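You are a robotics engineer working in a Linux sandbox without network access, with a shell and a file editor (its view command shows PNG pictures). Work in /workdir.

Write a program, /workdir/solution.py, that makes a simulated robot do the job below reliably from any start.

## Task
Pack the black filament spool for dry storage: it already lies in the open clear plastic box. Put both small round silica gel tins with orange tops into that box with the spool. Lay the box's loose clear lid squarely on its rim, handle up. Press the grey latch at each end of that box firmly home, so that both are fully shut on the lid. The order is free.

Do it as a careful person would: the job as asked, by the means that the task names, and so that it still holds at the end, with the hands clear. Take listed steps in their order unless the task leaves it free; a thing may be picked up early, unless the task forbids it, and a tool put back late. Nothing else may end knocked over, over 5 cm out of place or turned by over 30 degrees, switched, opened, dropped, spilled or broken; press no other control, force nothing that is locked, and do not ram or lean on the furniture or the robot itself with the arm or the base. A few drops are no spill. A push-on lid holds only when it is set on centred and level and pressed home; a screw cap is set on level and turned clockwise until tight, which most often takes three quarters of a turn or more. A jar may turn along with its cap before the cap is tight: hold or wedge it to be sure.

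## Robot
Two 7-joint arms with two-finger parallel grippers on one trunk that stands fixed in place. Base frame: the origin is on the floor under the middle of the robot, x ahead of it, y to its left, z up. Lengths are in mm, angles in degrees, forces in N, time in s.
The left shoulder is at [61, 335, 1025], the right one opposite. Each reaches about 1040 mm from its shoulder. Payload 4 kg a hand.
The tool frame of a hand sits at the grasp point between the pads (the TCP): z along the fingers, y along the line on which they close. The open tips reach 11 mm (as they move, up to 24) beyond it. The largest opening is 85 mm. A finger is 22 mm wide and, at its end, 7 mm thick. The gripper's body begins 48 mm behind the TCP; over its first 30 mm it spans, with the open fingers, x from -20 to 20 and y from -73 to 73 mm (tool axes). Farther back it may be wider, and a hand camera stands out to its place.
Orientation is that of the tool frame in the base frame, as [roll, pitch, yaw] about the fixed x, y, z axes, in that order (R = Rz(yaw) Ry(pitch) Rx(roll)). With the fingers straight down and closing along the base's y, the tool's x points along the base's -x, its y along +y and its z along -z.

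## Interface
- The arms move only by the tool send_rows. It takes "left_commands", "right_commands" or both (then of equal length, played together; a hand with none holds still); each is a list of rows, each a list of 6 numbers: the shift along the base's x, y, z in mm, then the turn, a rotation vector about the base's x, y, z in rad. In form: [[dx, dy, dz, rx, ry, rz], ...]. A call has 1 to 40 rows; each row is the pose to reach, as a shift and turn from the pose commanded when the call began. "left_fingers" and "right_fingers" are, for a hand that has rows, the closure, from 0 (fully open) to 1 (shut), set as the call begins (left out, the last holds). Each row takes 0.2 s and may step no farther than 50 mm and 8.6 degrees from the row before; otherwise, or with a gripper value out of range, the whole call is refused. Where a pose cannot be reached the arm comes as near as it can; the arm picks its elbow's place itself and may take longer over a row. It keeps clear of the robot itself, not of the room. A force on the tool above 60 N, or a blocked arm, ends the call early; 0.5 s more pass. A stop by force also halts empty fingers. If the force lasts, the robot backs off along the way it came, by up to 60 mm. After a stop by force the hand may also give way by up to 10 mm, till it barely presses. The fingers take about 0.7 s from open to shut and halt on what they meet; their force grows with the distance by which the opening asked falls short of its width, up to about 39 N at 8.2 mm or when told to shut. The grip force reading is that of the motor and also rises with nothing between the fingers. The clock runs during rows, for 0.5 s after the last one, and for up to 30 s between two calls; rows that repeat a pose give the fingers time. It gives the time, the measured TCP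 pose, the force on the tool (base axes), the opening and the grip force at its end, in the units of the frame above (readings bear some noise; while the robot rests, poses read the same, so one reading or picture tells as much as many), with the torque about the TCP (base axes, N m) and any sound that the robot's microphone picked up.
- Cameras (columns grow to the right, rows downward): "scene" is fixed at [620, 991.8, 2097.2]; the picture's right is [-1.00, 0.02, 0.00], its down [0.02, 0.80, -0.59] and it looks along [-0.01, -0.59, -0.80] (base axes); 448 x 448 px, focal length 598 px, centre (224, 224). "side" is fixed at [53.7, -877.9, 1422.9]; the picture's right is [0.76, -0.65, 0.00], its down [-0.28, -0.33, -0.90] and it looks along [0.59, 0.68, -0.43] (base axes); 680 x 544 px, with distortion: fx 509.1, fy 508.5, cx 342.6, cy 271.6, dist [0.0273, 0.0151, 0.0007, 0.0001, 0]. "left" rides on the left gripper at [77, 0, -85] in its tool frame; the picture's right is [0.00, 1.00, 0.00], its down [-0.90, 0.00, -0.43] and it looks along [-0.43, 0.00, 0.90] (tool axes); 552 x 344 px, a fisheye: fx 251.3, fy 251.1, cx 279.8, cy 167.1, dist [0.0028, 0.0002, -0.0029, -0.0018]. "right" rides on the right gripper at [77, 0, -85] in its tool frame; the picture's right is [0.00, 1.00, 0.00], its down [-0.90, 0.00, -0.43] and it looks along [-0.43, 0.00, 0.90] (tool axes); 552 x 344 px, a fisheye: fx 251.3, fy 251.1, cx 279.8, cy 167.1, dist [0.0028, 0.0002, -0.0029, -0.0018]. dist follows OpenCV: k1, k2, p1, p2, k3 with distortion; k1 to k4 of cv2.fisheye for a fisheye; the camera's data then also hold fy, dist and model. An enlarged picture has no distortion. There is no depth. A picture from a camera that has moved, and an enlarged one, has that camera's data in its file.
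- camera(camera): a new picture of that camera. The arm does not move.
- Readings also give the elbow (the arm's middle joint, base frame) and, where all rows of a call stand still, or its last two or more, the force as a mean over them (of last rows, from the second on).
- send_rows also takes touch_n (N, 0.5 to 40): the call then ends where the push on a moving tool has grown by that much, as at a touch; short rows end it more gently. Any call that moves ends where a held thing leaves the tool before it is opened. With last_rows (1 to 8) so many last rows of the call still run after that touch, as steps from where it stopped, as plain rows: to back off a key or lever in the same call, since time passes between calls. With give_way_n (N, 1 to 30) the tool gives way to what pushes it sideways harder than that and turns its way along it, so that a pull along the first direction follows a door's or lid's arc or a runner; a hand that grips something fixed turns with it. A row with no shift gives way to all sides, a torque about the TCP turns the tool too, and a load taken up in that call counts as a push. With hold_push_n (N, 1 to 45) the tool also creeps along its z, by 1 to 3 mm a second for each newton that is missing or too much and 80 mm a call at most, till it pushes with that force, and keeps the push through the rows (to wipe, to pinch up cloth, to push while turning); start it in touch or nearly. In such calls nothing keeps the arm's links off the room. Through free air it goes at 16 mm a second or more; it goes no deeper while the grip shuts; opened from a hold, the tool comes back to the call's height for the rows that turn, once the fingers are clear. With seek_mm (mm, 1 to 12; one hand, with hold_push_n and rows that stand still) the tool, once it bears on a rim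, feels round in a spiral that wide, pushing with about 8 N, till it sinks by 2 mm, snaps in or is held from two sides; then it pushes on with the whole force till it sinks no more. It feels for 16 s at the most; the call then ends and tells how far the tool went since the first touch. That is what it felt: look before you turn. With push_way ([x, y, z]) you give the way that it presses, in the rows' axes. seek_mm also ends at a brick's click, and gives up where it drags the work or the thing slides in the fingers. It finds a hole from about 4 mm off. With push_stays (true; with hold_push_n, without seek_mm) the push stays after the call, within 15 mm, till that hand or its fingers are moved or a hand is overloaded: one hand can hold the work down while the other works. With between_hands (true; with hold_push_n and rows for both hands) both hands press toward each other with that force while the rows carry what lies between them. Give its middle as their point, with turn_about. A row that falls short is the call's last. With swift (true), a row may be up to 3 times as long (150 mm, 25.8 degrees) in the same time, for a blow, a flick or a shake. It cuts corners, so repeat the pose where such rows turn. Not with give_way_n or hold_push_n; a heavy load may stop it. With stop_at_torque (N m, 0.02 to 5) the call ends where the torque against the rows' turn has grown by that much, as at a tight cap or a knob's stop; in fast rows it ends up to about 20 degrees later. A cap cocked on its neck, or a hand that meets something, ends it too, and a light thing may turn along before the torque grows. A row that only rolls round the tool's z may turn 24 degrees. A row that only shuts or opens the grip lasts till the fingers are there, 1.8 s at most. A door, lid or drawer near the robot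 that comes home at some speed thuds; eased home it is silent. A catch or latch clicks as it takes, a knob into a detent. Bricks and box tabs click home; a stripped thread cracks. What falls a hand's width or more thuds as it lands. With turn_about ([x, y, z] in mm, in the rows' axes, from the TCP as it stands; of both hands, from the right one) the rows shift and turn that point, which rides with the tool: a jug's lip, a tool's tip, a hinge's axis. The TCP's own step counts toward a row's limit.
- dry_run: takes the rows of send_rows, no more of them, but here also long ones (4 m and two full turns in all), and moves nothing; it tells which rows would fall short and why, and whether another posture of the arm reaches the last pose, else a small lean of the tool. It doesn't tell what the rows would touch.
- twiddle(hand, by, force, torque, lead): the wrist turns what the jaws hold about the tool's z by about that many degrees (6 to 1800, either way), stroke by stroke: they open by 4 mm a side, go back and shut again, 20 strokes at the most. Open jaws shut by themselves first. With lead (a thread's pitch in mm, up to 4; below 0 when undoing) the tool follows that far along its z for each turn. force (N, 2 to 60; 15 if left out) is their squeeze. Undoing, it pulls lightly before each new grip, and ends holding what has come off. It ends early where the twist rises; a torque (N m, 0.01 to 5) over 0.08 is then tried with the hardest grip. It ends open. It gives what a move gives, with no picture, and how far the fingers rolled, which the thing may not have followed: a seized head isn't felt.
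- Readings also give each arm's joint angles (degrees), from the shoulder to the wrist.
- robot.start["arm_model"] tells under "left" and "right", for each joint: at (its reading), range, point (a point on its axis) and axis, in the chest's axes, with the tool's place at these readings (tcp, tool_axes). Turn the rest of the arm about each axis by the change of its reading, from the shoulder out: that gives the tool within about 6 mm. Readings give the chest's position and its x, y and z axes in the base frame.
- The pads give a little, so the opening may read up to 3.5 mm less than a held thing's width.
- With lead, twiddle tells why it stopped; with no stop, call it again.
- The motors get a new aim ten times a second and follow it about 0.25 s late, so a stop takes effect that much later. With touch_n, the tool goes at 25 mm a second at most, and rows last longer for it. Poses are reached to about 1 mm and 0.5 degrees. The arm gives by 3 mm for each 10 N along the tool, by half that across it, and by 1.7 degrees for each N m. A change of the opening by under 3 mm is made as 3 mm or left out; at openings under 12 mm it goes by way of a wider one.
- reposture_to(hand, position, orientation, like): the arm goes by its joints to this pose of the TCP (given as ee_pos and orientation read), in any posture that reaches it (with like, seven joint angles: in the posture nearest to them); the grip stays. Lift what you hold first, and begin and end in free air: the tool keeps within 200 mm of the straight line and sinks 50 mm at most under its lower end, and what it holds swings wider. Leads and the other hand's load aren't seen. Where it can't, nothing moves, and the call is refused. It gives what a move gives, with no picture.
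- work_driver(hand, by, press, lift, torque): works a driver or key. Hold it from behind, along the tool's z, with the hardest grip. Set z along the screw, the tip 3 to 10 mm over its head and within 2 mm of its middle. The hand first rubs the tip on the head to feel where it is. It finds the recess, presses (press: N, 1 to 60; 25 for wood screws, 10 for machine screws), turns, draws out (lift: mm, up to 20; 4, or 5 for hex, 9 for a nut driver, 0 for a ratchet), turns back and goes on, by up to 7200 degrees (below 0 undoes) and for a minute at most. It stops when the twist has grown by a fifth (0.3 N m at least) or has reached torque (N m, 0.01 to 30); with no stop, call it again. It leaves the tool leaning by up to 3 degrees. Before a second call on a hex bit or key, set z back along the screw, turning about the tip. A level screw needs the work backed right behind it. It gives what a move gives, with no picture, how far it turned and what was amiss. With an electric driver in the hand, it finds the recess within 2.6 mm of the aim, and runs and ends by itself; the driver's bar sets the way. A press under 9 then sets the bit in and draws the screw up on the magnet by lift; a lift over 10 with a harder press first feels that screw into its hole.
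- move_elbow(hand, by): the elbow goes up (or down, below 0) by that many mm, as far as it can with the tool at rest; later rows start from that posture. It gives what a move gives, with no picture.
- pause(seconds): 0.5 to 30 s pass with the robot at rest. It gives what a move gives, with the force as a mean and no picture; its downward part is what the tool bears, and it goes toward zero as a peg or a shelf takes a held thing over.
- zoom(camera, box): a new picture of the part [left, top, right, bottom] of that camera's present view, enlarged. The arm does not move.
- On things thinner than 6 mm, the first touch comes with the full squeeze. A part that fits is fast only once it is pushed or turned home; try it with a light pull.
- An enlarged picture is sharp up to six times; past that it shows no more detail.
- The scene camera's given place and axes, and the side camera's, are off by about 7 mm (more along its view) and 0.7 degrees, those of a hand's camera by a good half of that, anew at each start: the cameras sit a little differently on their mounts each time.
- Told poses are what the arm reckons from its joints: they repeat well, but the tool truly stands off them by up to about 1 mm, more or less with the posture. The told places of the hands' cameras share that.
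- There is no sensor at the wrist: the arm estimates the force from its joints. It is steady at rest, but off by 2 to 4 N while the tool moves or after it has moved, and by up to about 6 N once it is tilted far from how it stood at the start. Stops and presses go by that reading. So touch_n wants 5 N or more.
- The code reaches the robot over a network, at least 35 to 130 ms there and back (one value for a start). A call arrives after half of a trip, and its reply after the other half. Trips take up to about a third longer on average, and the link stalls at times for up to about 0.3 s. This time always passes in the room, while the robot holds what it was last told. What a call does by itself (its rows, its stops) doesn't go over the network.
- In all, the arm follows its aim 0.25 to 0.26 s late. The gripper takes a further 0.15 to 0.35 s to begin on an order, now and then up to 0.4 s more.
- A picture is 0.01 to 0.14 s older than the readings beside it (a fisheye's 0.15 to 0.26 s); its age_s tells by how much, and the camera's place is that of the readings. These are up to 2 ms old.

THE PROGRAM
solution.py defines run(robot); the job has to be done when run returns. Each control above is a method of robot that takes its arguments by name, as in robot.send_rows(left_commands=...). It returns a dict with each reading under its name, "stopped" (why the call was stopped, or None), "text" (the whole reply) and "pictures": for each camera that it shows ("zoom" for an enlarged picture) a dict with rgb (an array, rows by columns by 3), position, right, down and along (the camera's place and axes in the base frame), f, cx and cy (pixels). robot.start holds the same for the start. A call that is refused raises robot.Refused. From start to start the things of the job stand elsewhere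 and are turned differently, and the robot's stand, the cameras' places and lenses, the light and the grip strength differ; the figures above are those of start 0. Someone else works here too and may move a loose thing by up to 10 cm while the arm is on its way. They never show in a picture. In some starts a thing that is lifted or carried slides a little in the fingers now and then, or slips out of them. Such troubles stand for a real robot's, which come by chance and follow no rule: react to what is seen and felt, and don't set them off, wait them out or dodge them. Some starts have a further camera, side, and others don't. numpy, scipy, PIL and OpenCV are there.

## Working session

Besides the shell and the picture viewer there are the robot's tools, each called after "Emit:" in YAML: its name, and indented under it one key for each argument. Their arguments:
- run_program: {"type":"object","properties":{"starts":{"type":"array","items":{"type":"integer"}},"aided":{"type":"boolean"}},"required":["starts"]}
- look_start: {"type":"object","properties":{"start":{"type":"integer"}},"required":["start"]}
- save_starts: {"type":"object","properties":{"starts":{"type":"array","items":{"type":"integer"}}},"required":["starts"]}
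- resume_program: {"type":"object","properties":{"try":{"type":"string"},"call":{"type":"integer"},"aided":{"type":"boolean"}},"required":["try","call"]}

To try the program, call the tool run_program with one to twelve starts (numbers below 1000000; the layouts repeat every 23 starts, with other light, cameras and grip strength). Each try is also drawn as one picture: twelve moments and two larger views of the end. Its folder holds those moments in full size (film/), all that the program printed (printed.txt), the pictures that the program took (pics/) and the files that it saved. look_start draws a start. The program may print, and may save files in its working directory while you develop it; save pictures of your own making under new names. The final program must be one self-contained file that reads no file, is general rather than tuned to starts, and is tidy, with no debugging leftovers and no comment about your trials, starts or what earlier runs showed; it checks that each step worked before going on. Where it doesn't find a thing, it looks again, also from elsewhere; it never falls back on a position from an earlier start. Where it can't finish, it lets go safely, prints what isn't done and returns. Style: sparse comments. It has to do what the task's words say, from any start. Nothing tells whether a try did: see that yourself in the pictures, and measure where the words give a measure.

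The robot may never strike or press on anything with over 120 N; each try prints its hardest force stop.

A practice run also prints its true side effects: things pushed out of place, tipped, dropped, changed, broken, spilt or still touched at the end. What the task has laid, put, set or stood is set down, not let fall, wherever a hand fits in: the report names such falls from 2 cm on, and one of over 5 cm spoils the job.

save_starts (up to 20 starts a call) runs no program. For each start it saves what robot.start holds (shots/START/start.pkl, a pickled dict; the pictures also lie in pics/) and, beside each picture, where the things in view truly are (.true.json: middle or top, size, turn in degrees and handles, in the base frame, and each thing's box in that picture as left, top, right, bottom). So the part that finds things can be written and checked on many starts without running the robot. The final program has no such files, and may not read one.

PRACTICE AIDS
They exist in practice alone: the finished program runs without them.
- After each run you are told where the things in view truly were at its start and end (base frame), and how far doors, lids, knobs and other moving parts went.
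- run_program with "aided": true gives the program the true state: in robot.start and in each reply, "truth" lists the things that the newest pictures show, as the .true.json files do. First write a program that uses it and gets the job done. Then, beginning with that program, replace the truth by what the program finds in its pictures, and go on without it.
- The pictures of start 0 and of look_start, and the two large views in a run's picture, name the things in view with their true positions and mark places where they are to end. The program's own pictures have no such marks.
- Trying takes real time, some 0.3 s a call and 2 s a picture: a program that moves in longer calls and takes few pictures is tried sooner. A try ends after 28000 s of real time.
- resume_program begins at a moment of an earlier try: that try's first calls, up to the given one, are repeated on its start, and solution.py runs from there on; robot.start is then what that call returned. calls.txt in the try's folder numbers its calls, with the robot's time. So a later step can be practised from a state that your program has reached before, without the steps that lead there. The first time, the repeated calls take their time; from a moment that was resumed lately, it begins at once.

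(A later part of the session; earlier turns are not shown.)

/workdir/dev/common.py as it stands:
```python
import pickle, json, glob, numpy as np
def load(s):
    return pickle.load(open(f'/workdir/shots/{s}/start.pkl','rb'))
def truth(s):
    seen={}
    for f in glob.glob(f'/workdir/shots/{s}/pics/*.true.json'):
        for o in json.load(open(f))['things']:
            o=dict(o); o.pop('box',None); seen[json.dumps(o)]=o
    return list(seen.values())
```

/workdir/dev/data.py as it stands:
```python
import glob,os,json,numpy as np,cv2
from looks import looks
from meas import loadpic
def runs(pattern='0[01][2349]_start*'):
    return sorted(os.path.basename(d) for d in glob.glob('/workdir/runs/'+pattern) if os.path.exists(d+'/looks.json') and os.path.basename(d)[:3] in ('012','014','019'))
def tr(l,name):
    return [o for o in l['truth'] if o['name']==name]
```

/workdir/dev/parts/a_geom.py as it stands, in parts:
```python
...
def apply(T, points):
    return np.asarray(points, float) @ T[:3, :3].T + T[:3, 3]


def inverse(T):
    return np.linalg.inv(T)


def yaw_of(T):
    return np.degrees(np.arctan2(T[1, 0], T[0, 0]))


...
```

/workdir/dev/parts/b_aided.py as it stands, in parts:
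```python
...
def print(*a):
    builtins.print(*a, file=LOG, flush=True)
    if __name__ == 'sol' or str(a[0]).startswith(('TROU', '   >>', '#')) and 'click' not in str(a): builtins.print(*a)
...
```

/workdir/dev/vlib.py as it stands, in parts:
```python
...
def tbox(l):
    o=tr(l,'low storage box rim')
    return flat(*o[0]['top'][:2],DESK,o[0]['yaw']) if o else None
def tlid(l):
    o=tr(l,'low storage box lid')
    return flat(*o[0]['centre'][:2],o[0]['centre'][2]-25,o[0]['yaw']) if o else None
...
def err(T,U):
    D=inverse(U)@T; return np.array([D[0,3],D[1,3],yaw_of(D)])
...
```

View /workdir/start0/pics/000_scene.png

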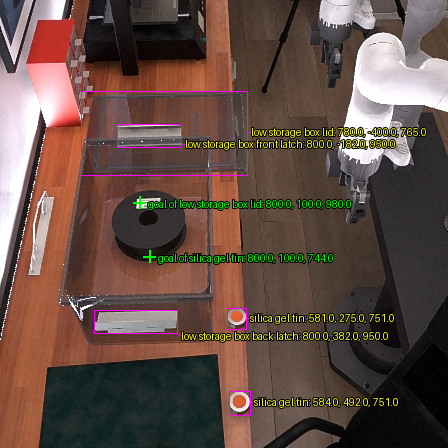

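View /workdir/start0/pics/000_side.png

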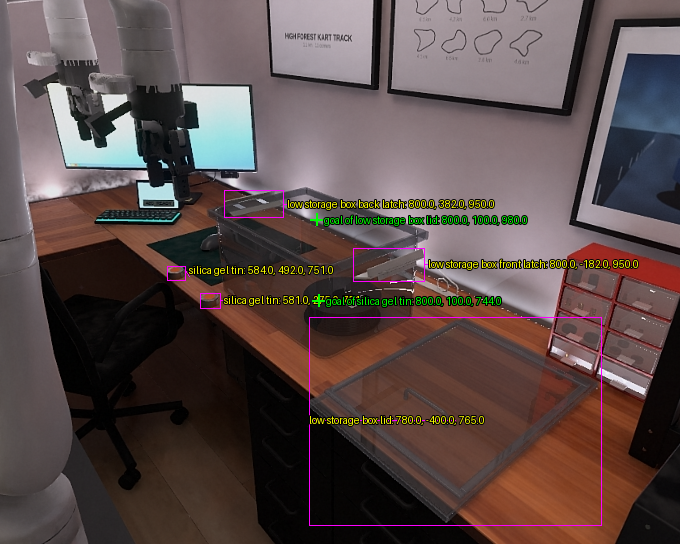

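```bash
cd /workdir/dev; cat > t_lay.py <<'E'
from vlib import *
from common import *
for s in range(23):
    st=load(s); T=truth(s); l={'truth':T}; B=tbox(l); L=tlid(l)
    tins=[apply(inverse(B),o['centre'])[:2].round() for o in tr(l,'silica gel tin')]
    sp=[apply(inverse(B),o['centre'])[:2].round() for o in tr(l,'filament spool')]
    print(s,B[:2,3],round(yaw_of(B)),'lid',err(L,B).round(),'tins',*tins,'spool',*sp,list(st['pictures']))
print(sorted({o['name'] for s in range(23) for o in truth(s)}))
st=load(0); print(st.keys()); print({k:v for k,v in st['pictures']['left'].items() if k!='rgb'}); print(st['text'][-600:])
E
python3 t_lay.py; cat ../runs/019_start9/printed.txt | head -40; cat looks.py meas.py | head -70
```

```text
0 [800. 100.] 0 lid [ -20. -500.  -90.] tins [-216.  392.] [-219.  175.] spool ['scene', 'right', 'left', 'side']
1 [750. 100.] 0 lid [ -35. -497.  -87.] tins [-220.  350.] [-212.  195.] spool ['scene', 'right', 'left', 'side']
2 [750. 100.] 0 lid [ -20. -500.  -90.] tins [-220.  350.] [-214.  192.] spool ['scene', 'right', 'left', 'side']
3 [750. 100.] 0 lid [ -48. -514.  -95.] tins [-220.  350.] [-214.  223.] spool ['scene', 'right', 'left', 'side']
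4 [495. 566.] 45 lid [ -21. -500.  -90.] tins [-220.  350.] [-217.  207.] spool ['scene', 'right', 'left', 'side']
5 [750. 100.] 0 lid [ -20. -500.  -90.] tins [-217.  456.] [-220.  280.] spool ['scene', 'right', 'left', 'side']
6 [750. 100.] 0 lid [ -20. -500.  -90.] tins [-220.  377.] [-220.  280.] spool ['scene', 'right', 'left', 'side']
7 [750. 100.] 0 lid [ -20. -500.  -90.] tins [-220.  350.] [-218.  227.] spool ['scene', 'right', 'left', 'side']
8 [750. 150.] 0 lid [ -50. -487.  -94.] tins [-220.  350.] [-220.  280.] spool ['scene', 'right', 'left', 'side']
9 [495. 566.] 45 lid [ -21. -500.  -90.] tins [-220.  350.] [-208.  102.] spool ['scene', 'right', 'left', 'side']
10 [800. 150.] 0 lid [ -20. -500.  -90.] tins [-223.  381.] [-212.  162.] spool ['scene', 'right', 'left', 'side']
11 [495. 566.] 45 lid [ -21. -500.  -90.] tins [-209.  171.] [-221.  280.] spool ['scene', 'right', 'left', 'side']
12 [750. 100.] 0 lid [ -20. -500.  -90.] tins [-220.  350.] [-214.  153.] spool ['scene', 'right', 'left', 'side']
13 [750. 150.] 0 lid [ -30. -480.   83.] tins [-220.  350.] [-220.  280.] spool ['scene', 'right', 'left', 'side']
14 [495. 566.] 45 lid [ -21. -500.  -90.] tins [-220.  350.] [-218.  140.] spool ['scene', 'right', 'left', 'side']
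15 [750. 100.] 0 lid [ -20. -500.  -90.] tins [-220.  350.] [-222.  222.] spool ['scene', 'right', 'left', 'side']
16 [750. 100.] 0 lid [ -20. -500.  -90.] tins [-220.  350.] [-213.  187.] spool ['scene', 'right', 'left', 'side']
17 [750. 100.] 0 lid [ -20. -500.  -90.] tins [-220.  350.] [-212.  163.] spool ['scene', 'right', 'left', 'side']
18 [750. 100.] 0 lid [ -20. -500.  -90.] tins [-220.  408.] [-220.  280.] spool ['scene', 'right', 'left', 'side']
19 [750. 100.] 0 lid [ -20. -500.  -90.] tins [-220.  350.] [-208.  202.] spool ['scene', 'right', 'left', 'side']
20 [750. 100.] 0 lid [ -20. -500.  -90.] tins [-218.  159.] [-220.  280.] spool ['scene', 'right', 'left', 'side']
21 [750. 100.] 0 lid [ -20. -500.  -90.] tins [-218.  186.] [-220.  280.] spool ['scene', 'right', 'left', 'side']
22 [750. 100.] 0 lid [ -20. -500.  -90.] tins [-220.  350.] [-212.  203.] spool ['scene', 'right', 'left', 'side']
['low storage box', 'low storage box back latch', 'low storage box front latch', 'low storage box lid', 'low storage box rim', 'silica gel tin']
dict_keys(['stopped', 'text', 't', 'left_ee_pos', 'left_orientation', 'left_ft_force', 'left_moment', 'left_width', 'left_gripper_force', 'left_joint angles', 'left_elbow', 'right_ee_pos', 'right_orientation', 'right_ft_force', 'right_moment', 'right_width', 'right_gripper_force', 'right_joint angles', 'right_elbow', 'chest position', 'chest axes', 'pictures', 'arm_model'])
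{'position': array([ 294.2,  272.4, 1292.8]), 'right': array([-0.,  1., -0.]), 'down': array([0.9 , 0.  , 0.43]), 'along': array([ 0.43, -0.  , -0.9 ]), 'f': 251.3, 'cx': 279.8, 'cy': 167.1, 'fy': 251.1, 'dist': array([ 0.,  0., -0., -0.]), 'model': 'fisheye', 'age_s': 0.214}
0, -0.1, 180.0]
left_ft_force: [0.0, 0.0, 0.0]
left_moment: [0.0, 0.0, 0.0]
left_width: 85.0
left_gripper_force: 0.0
left_joint angles: [9.1, 1.4, -1.3, 75.6, 0.0, 103.1, 169.6]
left_elbow: [71.0, 334.0, 1445.1]
right_ee_pos: [356.6, -119.9, 1198.1]
right_orientation: [180.0, 0.0, 180.0]
right_ft_force: [0.0, 0.0, 0.0]
right_moment: [0.0, 0.0, 0.0]
right_width: 85.0
right_gripper_force: 0.1
right_joint angles: [34.9, 7.6, -0.3, 70.3, 0.0, 102.0, 144.8]
right_elbow: [108.7, -302.1, 1441.9]
chest position: [0.0, -0.0, 1024.9]
chest axes: [[1.0, -0.0002, 0.0], [0.0002, 1.0, 0.0], [0.0, 0.0, 1.0]]
   >> 42.8 ['stopped in row 5 (left hand): the held thing left the tool; the commanded pose is now th
TROUBLE the left arm stopped short: stopped in row 5 (left hand): the held thing left the tool; the commanded pose is now the measured one
   >> 70.3 ["stopped in row 7 (left hand): the force on the tool changed by as much as was asked; the
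TROUBLE the right arm could not change its posture: it found no way there; nothing moved
TROUBLE the right arm could not change its posture: it found no way there; nothing moved
TROUBLE the right arm could not change its posture: it found no way there; nothing moved
TROUBLE the right arm could not change its posture: it found no way there; nothing moved
TROUBLE the right arm could not change its posture: it found no way there; nothing moved
#park right (array([ 404., -333., 1190.]), 613.0, True)
#grip left (30, -1) 0 9.6 22.4
#hover [  0.   1. 274.] 2
   >> 144.6 ["stopped in row 6 (left hand): the force on the tool changed by as much as was asked; the
#seat 4 [ 0.6 -1.5  1.5]
#seat 8 [1.  0.  1.6]
#seat 12 [-0.4 -0.3  1.3]
#press 10 [21.2 18.6] [3.7, 2.6]
import json,glob,os,numpy as np
from meas import loadpic
def looks(run):
    d=f'/workdir/runs/{run}'; L=json.load(open(d+'/looks.json'))
    fs=[f for f in sorted(glob.glob(d+'/pics/*.png'),key=lambda f:int(os.path.basename(f).split('_')[0])) if not os.path.basename(f).startswith('000')]
    assert len(fs)==len(L),(len(fs),len(L))
    for l,f in zip(L,fs): l['file']=f
    return L
if __name__=='__main__':
    import sys,cv2
    cols=int(sys.argv[1]); ims=[]; sc=float(os.environ.get('SC',1))
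    for a in sys.argv[2:]:
        run,tags=a.split(':'); L=looks(run)
        for t in tags.split(','):
            t,_,k=t.partition('#'); l=[l for l in L if l['tag']==t][int(k or -1)]
            im=cv2.resize(cv2.imread(l['file']),None,fx=sc,fy=sc,interpolation=cv2.INTER_CUBIC); cv2.putText(im,run+' '+t,(4,14),0,0.5,(0,255,255),1); ims.append(im)
    while len(ims)%cols: ims.append(ims[0]*0)
    cv2.imwrite('/workdir/dev/m.png',np.vstack([np.hstack(ims[i:i+cols]) for i in range(0,len(ims),cols)]))
import sys, json, cv2, numpy as np
sys.path.insert(0,'/workdir/dev')
from lib0 import project
def loadpic(f):
    p=json.load(open(f.replace('.png','.json')))
    p={k:(np.array(v) if isinstance(v,list) else v) for k,v in p.items()}
    p['rgb']=cv2.imread(f)[:,:,::-1].copy(); return p
def rectify(pic,o,ex,ey,xr,yr,res):
    xs=np.arange(xr[0],xr[1],res); ys=np.arange(yr[0],yr[1],res)
    P=np.asarray(o,float)+xs[None,:,None]*np.asarray(ex,float)+ys[:,None,None]*np.asarray(ey,float)
    uv=np.nan_to_num(project(pic,P),nan=-1).astype(np.float32)
    return cv2.remap(pic['rgb'],uv[...,0],uv[...,1],cv2.INTER_CUBIC)
def grid(im,xr,yr,res,step=10):
    im=im[:,:,::-1].copy()
    for x in range(int(np.ceil(xr[0]/step))*step,int(xr[1]),step):
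        u=int((x-xr[0])/res); cv2.line(im,(u,0),(u,8),(0,255,255),1); cv2.putText(im,str(x),(u-10,20),0,0.35,(0,255,255),1)
        for y in range(int(np.ceil(yr[0]/step))*step,int(yr[1]),step): cv2.circle(im,(u,int((y-yr[0])/res)),1,(0,255,0),-1)
    for y in range(int(np.ceil(yr[0]/step))*step,int(yr[1]),step):
        v=int((y-yr[0])/res); cv2.line(im,(0,v),(8,v),(0,255,255),1); cv2.putText(im,str(y),(10,v+4),0,0.35,(0,255,255),1)
    return im
```

```bash
cd /workdir; grep -l "left the tool" runs/*/printed.txt; for f in $(grep -l "left the tool" runs/*/printed.txt); do d=$(dirname $f); echo == $d; ls $d; grep -B4 -A4 "left the tool" $d/log.txt | cut -c1-260 | head -30; done; grep -h "was moved" runs/*/printed.txt | sort | uniq -c; grep -l "was moved\|missed" runs/*/printed.txt
```

```text
runs/012_start2/printed.txt
runs/014_start12/printed.txt
runs/014_start14/printed.txt
runs/014_start9/printed.txt
runs/019_start9/printed.txt
== runs/012_start2
calls.txt
film
film.png
looks.json
pics
printed.txt
solution.py
== runs/014_start12
calls.txt
film
film.png
log.txt
looks.json
pics
printed.txt
solution.py
look lid_lifted right box [750. 100.] 0.0 lid [729.0, -400.0, 783.0] -90.0 2 tins [[726.0, 226.0, 755.0], [824.0, 201.0, 755.0]] {-1: 70.0, 1: 70.0}
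  tool [ 629.4 -442.6  805.2] 9.9
look lid_up right box [750. 100.] 0.0 lid [670.0, -411.0, 980.0] -50.0 51 tins [[726.0, 226.0, 755.0], [824.0, 201.0, 755.0]] {-1: 70.0, 1: 70.0}
look lid_middle right box [751. 102.] 0.0 lid [677.0, -247.0, 982.0] -22.0 73 tins [[726.0, 228.0, 755.0], [825.0, 203.0, 755.0]] {-1: 63.8, 1: 70.0}
   >> 137.4 ['stopped in row 6 (right hand): the held thing left the tool; the commanded pose is now t
TROUBLE the right arm stopped short: stopped in row 6 (right hand): the held thing left the tool; the commanded pose is now the measured one
view right [ 553. -265. 1315.] 4.0 False [-28.5  14.4 -55.5  52.8  19.3  89.2 -10.1]
look lid_view right box [750. 103.] 0.0 lid [802.0, -355.0, 765.0] -71.0 0 tins [[726.0, 229.0, 755.0], [825.0, 204.0, 755.0]] {-1: 51.6, 1: 70.0}
view right [ 704. -433. 1098.] 4.0 False [-42.8  46.5 -60.7  52.3  21.6  74.7  38.2]
look lid_view right box [750. 103.] 0.0 lid [802.0, -355.0, 765.0] -71.0 0 tins [[726.0, 229.0, 755.0], [825.0, 204.0, 755.0]] {-1: 51.6, 1: 70.0}
--
grip 9.9 [ 0.21 -0.08 -0.58] [ 0.92 -0.94 -1.59]
look lid_gripped right box [757. 141.] 2.0 lid [709.0, -441.0, 765.0] -43.0 0 tins [[728.0, 265.0, 755.0], [828.0, 244.0, 755.0]] {-1: 40.5, 1: 70.0}
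look lid_lifted right box [757. 141.] 2.0 lid [708.0, -441.0, 783.0] -43.0 1 tins [[728.0, 265.0, 755.0], [828.0, 244.0, 755.0]] {-1: 40.5, 1: 70.0}
  tool [ 669.2 -541.6  803.5] 9.9
   >> 193.9 ['stopped in row 10 (right hand): the held thing left the tool; the commanded pose is now 
TROUBLE the right arm stopped short: stopped in row 10 (right hand): the held thing left the tool; the commanded pose is now the measured one
view right [ 661. -433. 1134.] 0.0 False [-29.2  34.7 -44.3  53.   28.3  83.1 -14.8]
look lid_view right box [757. 141.] 2.0 lid [555.0, -467.0, 765.0] -16.0 0 tins [[728.0, 265.0, 755.0], [828.0, 244.0, 755.0]] {-1: 40.5, 1: 70.0}
view right [ 511. -487. 1116.] 0.0 False [-69.7  25.9 -66.5  78.6  14.5  75.4  31.7]
look lid_view right box [757. 141.] 2.0 lid [555.0, -467.0, 765.0] -16.0 0 tins [[728.0, 265.0, 755.0], [828.0, 244.0, 755.0]] {-1: 40.5, 1: 70.0}
--
look lid_lifted right box [757. 141.] 2.0 lid [553.0, -468.0, 780.0] -15.0 5 tins [[728.0, 265.0, 755.0], [828.0, 244.0, 755.0]] {-1: 40.5, 1: 70.0}
  tool [ 564.8 -574.1  804.6] 9.9
look lid_up right box [757. 141.] 2.0 lid [527.0, -535.0, 960.0] 42.0 64 tins [[728.0, 265.0, 755.0], [828.0, 244.0, 755.0]] {-1: 40.5, 1: 70.0}
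look lid_middle right box [757. 141.] 2.0 lid [547.0, -294.0, 956.0] 62.0 64 tins [[728.0, 265.0, 755.0], [828.0, 244.0, 755.0]] {-1: 40.5, 1: 70.0}
   >> 227.1 ['heard: thud, thud', 'stopped in row 9 (right hand): the held thing left the tool; the co
TROUBLE the right arm stopped short: stopped in row 9 (right hand): the held thing left the tool; the commanded pose is now the measured one
   >> 227.9 ['heard: thud, thud']
latch route left 1 35.49216015603181 (52, 56, 0, 19.411490695845465) None
== runs/014_start14
calls.txt
film
film.png
log.txt
looks.json
pics
printed.txt
solution.py
look tin_high left box [495. 566.] 45.0 lid [834.0, 198.0, 765.0] -45.0 0 tins [[373.0, 619.0, 755.0], [242.0, 511.0, 751.0]] {-1: 70.0, 1: 70.0}
look tin_near left box [495. 566.] 45.0 lid [834.0, 198.0, 765.0] -45.0 0 tins [[373.0, 619.0, 755.0], [242.0, 511.0, 751.0]] {-1: 70.0, 1: 70.0}
grip 47.1 [245.  502.2 764.2] [0.2  0.04 0.63]
look tin_held left box [495. 566.] 45.0 lid [834.0, 198.0, 765.0] -45.0 0 tins [[373.0, 619.0, 755.0], [249.0, 490.0, 765.0]] {-1: 70.0, 1: 70.0}
   >> 86.1 ['heard: thud, thud', 'stopped in row 11 (left hand): the held thing left the tool; the co
width 30.4 [287.4 398.3 965. ]
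look tin_lost left box [495. 566.] 45.0 lid [834.0, 198.0, 765.0] -45.0 0 tins [[373.0, 619.0, 755.0], [370.0, 176.0, 31.0]] {-1: 70.0, 1: 70.0}
TROUBLE the left arm stopped short: stopped in row 11 (left hand): the held thing left the tool; the commanded pose is now the measured one
TROUBLE no way to reach a tin
TROUBLE no way to reach a tin
TROUBLE no way to reach a tin
TROUBLE no way to reach a tin
--
grip 10.1 [0.36 0.47 0.96] [1.17 1.33 2.8 ]
look lid_gripped left box [495. 566.] 45.0 lid [834.0, 198.0, 765.0] -45.0 0 tins [[373.0, 619.0, 755.0], [549.0, 65.0, 11.0]] {-1: 70.0, 1: 70.0}
look lid_lifted left box [495. 566.] 45.0 lid [832.0, 198.0, 777.0] -44.0 3 tins [[373.0, 619.0, 755.0], [549.0, 65.0, 11.0]] {-1: 70.0, 1: 70.0}
  tool [793.3  97.5 805.7] 10.1
   >> 143.6 ['stopped in row 5 (left hand): the held thing left the tool; the commanded pose is now th
TROUBLE the left arm stopped short: stopped in row 5 (left hand): the held thing left the tool; the commanded pose is now the measured one
view left [ 709.  220. 1110.] 4.0 False [ 20.2  27.4  18.8  66.9 -12.6  57.8   8.6]
look lid_view left box [495. 566.] 45.0 lid [822.0, 183.0, 765.0] -45.0 0 tins [[373.0, 619.0, 755.0], [549.0, 65.0, 11.0]] {-1: 70.0, 1: 70.0}
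view left [ 712.  123. 1098.] 4.0 False [ 41.3  42.7  35.7  45.4  -2.5  76.3 -46.7]
look lid_view left box [495. 566.] 45.0 lid [822.0, 183.0, 765.0] -45.0 0 tins [[373.0, 619.0, 755.0], [549.0, 65.0, 11.0]] {-1: 70.0, 1: 70.0}
== runs/014_start9
calls.txt
film
film.png
log.txt
looks.json
pics
printed.txt
solution.py
look lid_gripped left box [495. 566.] 45.0 lid [834.0, 198.0, 765.0] -45.0 0 tins [[371.0, 619.0, 755.0], [458.0, 679.0, 755.0]] {-1: 70.0, 1: 70.0}
look lid_lifted left box [495. 566.] 45.0 lid [834.0, 198.0, 783.0] -45.0 2 tins [[371.0, 619.0, 755.0], [458.0, 679.0, 755.0]] {-1: 70.0, 1: 70.0}
  tool [793.2  96.7 805.8] 10.0
look lid_up left box [495. 566.] 45.0 lid [774.0, 131.0, 979.0] -3.0 50 tins [[371.0, 619.0, 755.0], [458.0, 679.0, 755.0]] {-1: 70.0, 1: 70.0}
   >> 137.9 ['stopped in row 18 (left hand): the held thing left the tool; the commanded pose is now t
TROUBLE the left arm stopped short: stopped in row 18 (left hand): the held thing left the tool; the commanded pose is now the measured one
   >> 138.8 ['heard: click']
view left [ 584.  184. 1278.] 8.0 False [29.3  4.1 15.9 73.9 -2.8 60.8  2.2]
look lid_view left box [491. 572.] 45.0 lid [848.0, 288.0, 765.0] -26.0 0 tins [[367.0, 625.0, 755.0], [453.0, 685.0, 755.0]] {-1: 0.2, 1: 70.0}
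view left [ 748.  213. 1098.] 4.0 False [ 28.8  44.1  26.4  40.6   3.8  78.3 -49.4]
== runs/019_start9
calls.txt
film
film.png
log.txt
looks.json
pics
printed.txt
solution.py
look tin_high left box [495. 566.] 45.0 lid [834.0, 198.0, 765.0] -45.0 0 tins [[92.0, 658.0, 751.0], [276.0, 491.0, 751.0]] {-1: 70.0, 1: 70.0}
look tin_near left box [495. 566.] 45.0 lid [834.0, 198.0, 765.0] -45.0 0 tins [[92.0, 658.0, 751.0], [276.0, 491.0, 751.0]] {-1: 70.0, 1: 70.0}
grip 46.4 [ 94.  658.1 767.4] [ 2.08 -1.09 -1.22]
look tin_held left box [495. 566.] 45.0 lid [834.0, 198.0, 765.0] -45.0 0 tins [[92.0, 658.0, 763.0], [276.0, 491.0, 751.0]] {-1: 70.0, 1: 70.0}
   >> 42.8 ['stopped in row 5 (left hand): the held thing left the tool; the commanded pose is now th
width 35.6 [ 94.2 657.9 876. ]
look tin_lost left box [495. 566.] 45.0 lid [834.0, 198.0, 765.0] -45.0 0 tins [[101.0, 647.0, 751.0], [276.0, 491.0, 751.0]] {-1: 70.0, 1: 70.0}
TROUBLE the left arm stopped short: stopped in row 5 (left hand): the held thing left the tool; the commanded pose is now the measured one
tin route left 14.149550631130605 None [([103.0, 647.0, 767.0], 180, 10), ([373.0, 619.0, 771.0], 180, 10)]
look tin_high left box [495. 566.] 45.0 lid [834.0, 198.0, 765.0] -45.0 0 tins [[101.0, 647.0, 751.0], [276.0, 491.0, 751.0]] {-1: 70.0, 1: 70.0}
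look tin_near left box [495. 566.] 45.0 lid [834.0, 198.0, 765.0] -45.0 0 tins [[101.0, 647.0, 751.0], [276.0, 491.0, 751.0]] {-1: 70.0, 1: 70.0}
grip 46.4 [103.2 646.6 767.2] [ 0.37 -2.28  1.34]
      1 TROUBLE the tin was moved
runs/014_start13/printed.txtgrep: runs/012_start2/log.txt: No such file or directory
```

```bash
cd /workdir/dev; cat t_v1.py t_l1.py t_c1.py; cat e_rev.py; cat ../runs/019_start9/calls.txt | sed -n '1,6p;20,24p' | cut -c1-250
```

```text
from sino import *
assert abs(CAM-CAMERA).max()<1e-3
E=[]; out={}
for run in runs():
    L=looks(run)
    for cam in ('left','right'):
        ls=[l for l in L if l['tag']=='box' and l['camera']==cam]
        if not ls or (run,cam) not in MT: continue
        t=time.time(); M=Mount(3,.3); V=[mkview(l,M) for l in ls]; B=tbox(ls[0]); bl=box_blocks({-1:70,1:70})
        for v in V: M.use_fingers(v)
        a0=refine(V,bl,snap(V,bl,B@flat(8,-7,0,1.5),15,3)); d0=M.offset-MT[run,cam][0]
        at=refine(V,bl,a0,calibrate=True)
        dm=M.offset-MT[run,cam][0]; m=match(V,bl,at)[0]; out[run,cam]=M.offset
        if len(sys.argv)>1: print(run,cam,err(a0,B),err(at,B),dm,np.round(m,2),round(time.time()-t,1))
        E.append([cam=='left',m,*err(a0,B),*err(at,B),*dm])
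E=np.array(E)
if len(sys.argv)>1: pickle.dump(out,open('mounts_fit.pkl','wb'))
for k in (1,0): print(E[E[:,0]==k,1:].mean(0),E[E[:,0]==k,2:].std(0))
from sino import *
MF=pickle.load(open('mounts_fit.pkl','rb'))
def lidviews(tags,rs=None):
    for run in rs or runs():
        for l in looks(run):
            if l['tag'] in tags and (run,l['camera']) in MF and tlid(l) is not None and tr(l,'low storage box lid')[0]['tilt']<1:
                yield run,l,mkview(l,mkmount(MF[run,l['camera']])),tlid(l)
if __name__=='__main__':
    ims=[]
    for run,l,v,T in lidviews(('lid_view','lid_high','lid_near'),['019_start2','019_start11','019_start12','019_start8']):
        im=cv2.resize(np.clip(v.rgb[:,:,::-1]*1.3,0,255).astype(np.uint8),None,fx=1.15,fy=1.15); ims.append(im)
    show(ims,3)
from vlib import *
from common import *
def e2(T,U):
    e=err(T,U); e[2]=(e[2]+90)%180-90; return e
bl=box_blocks({-1:70,1:70})
for s in range(int(sys.argv[1]),32,2):
    st=load(s); B=tbox({'truth':truth(s)}); out=[]
    for cam in ('scene','side'):
        v=View(st['pictures'][cam],Mount(7,.7)); t=time.time()
        C=search(v,bl,DESK,DESK+RIM,(650,100),550); t=time.time()-t
        C=[refine([v],bl,snap([v],bl,c,12,2)) for c in C]; m=[match([v],bl,c)[0] for c in C]; k=np.argmax(m)
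        good=[np.linalg.norm(e2(c,B)[:2])<45 for c in C]
        out.append('%s %d %.2f %s wrong %.2f t%.1f'%(cam,k,m[k],e2(C[k],B).round(0),max([0]+[x for x,g in zip(m,good) if not g]),t))
    print(s,' | '.join(out),flush=True)
def lever(slope, swing, along, flip, depth=8):
    n = np.array([0, np.sin(np.radians(slope)), np.cos(np.radians(slope))])
    d = np.cos(np.radians(swing)) * np.array([0, n[2], -n[1]]) + np.sin(np.radians(swing)) * np.array([1.0, 0, 0])
    T = np.eye(4); T[:3, 1] = flip * n; T[:3, 2] = d; T[:3, 0] = np.cross(flip * n, d)
    T[:3, 3] = np.array([along, HANDLE_Y, HANDLE_Z]) - depth * d
    return T
def run(robot):
    np.set_printoptions(suppress=True, precision=1, legacy='1.25')
    R = Arm(robot, 'right'); E = Eyes(robot)
    def st(tag, cam='side'):
        r = robot.camera(camera=cam); E.take(r, '')
        o = E.lid_raw
        print('#', tag, 'lid', o['centre'], o['yaw'], o['tilt'], o['handles'], o['foot_top_z'], 'tcp', R.at[:3, 3], 'F', R.force, 'w', R.width)
    ob = Obstacles(flat(750, 150, DESK, 0))
    mirror = flat(0, 2 * HANDLE_Y, 0, 180)
    first = True
    for slope, depth, grip in ((34, -6, 0), (34, -6, 8), (37, -2, 8), (33, -8, 8), (42, 2, 8)):
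        st('before')
        picks = [E.lid @ mirror @ lever(slope, 0, 0, flip, depth) for flip in (1, -1)]
        if first:
            route = R.best_route([Route([raised(p @ pose((0, 0, -50)), 1050), p @ pose((0, 0, -50)), p], k=k) for k, p in enumerate(picks)], ob)
            R.begin(route, 18); first = False
        pick = picks[route.k]
        near = pick @ pose((0, 0, -50))
        R.move(near, rest=2, opening=18, step=25)
        hit = R.move(pick, step=8, touch=6, rest=1)
        print('# at', hit, R.at[:3, 3] - pick[:3, 3], R.force)
        r = robot.send_rows(right_commands=[[0] * 6] * 7, right_fingers=closure(grip)); R.read(r)
        base = R.aim
        R.move(shifted(base, 90 * UP), step=15, rest=4); st(f'{slope} {depth} {r["right_gripper_force"]}')
        R.move(shifted(base, (-60, 0, 200)), shifted(base, (0, 0, 90)), step=20, rest=10); st('  shaken')
        robot.camera(camera='right')
        R.move(base, step=15, rest=1); R.grip(18); R.move(near, step=20)
1 7.8 s reposture_to
2 9.0 s send_rows
3 9.2 s camera
4 18.0 s reposture_to
5 19.2 s send_rows
6 19.3 s camera
20 48.7 s send_rows
21 48.8 s camera
22 51.5 s send_rows
23 51.6 s camera
24 55.0 s send_rows
```

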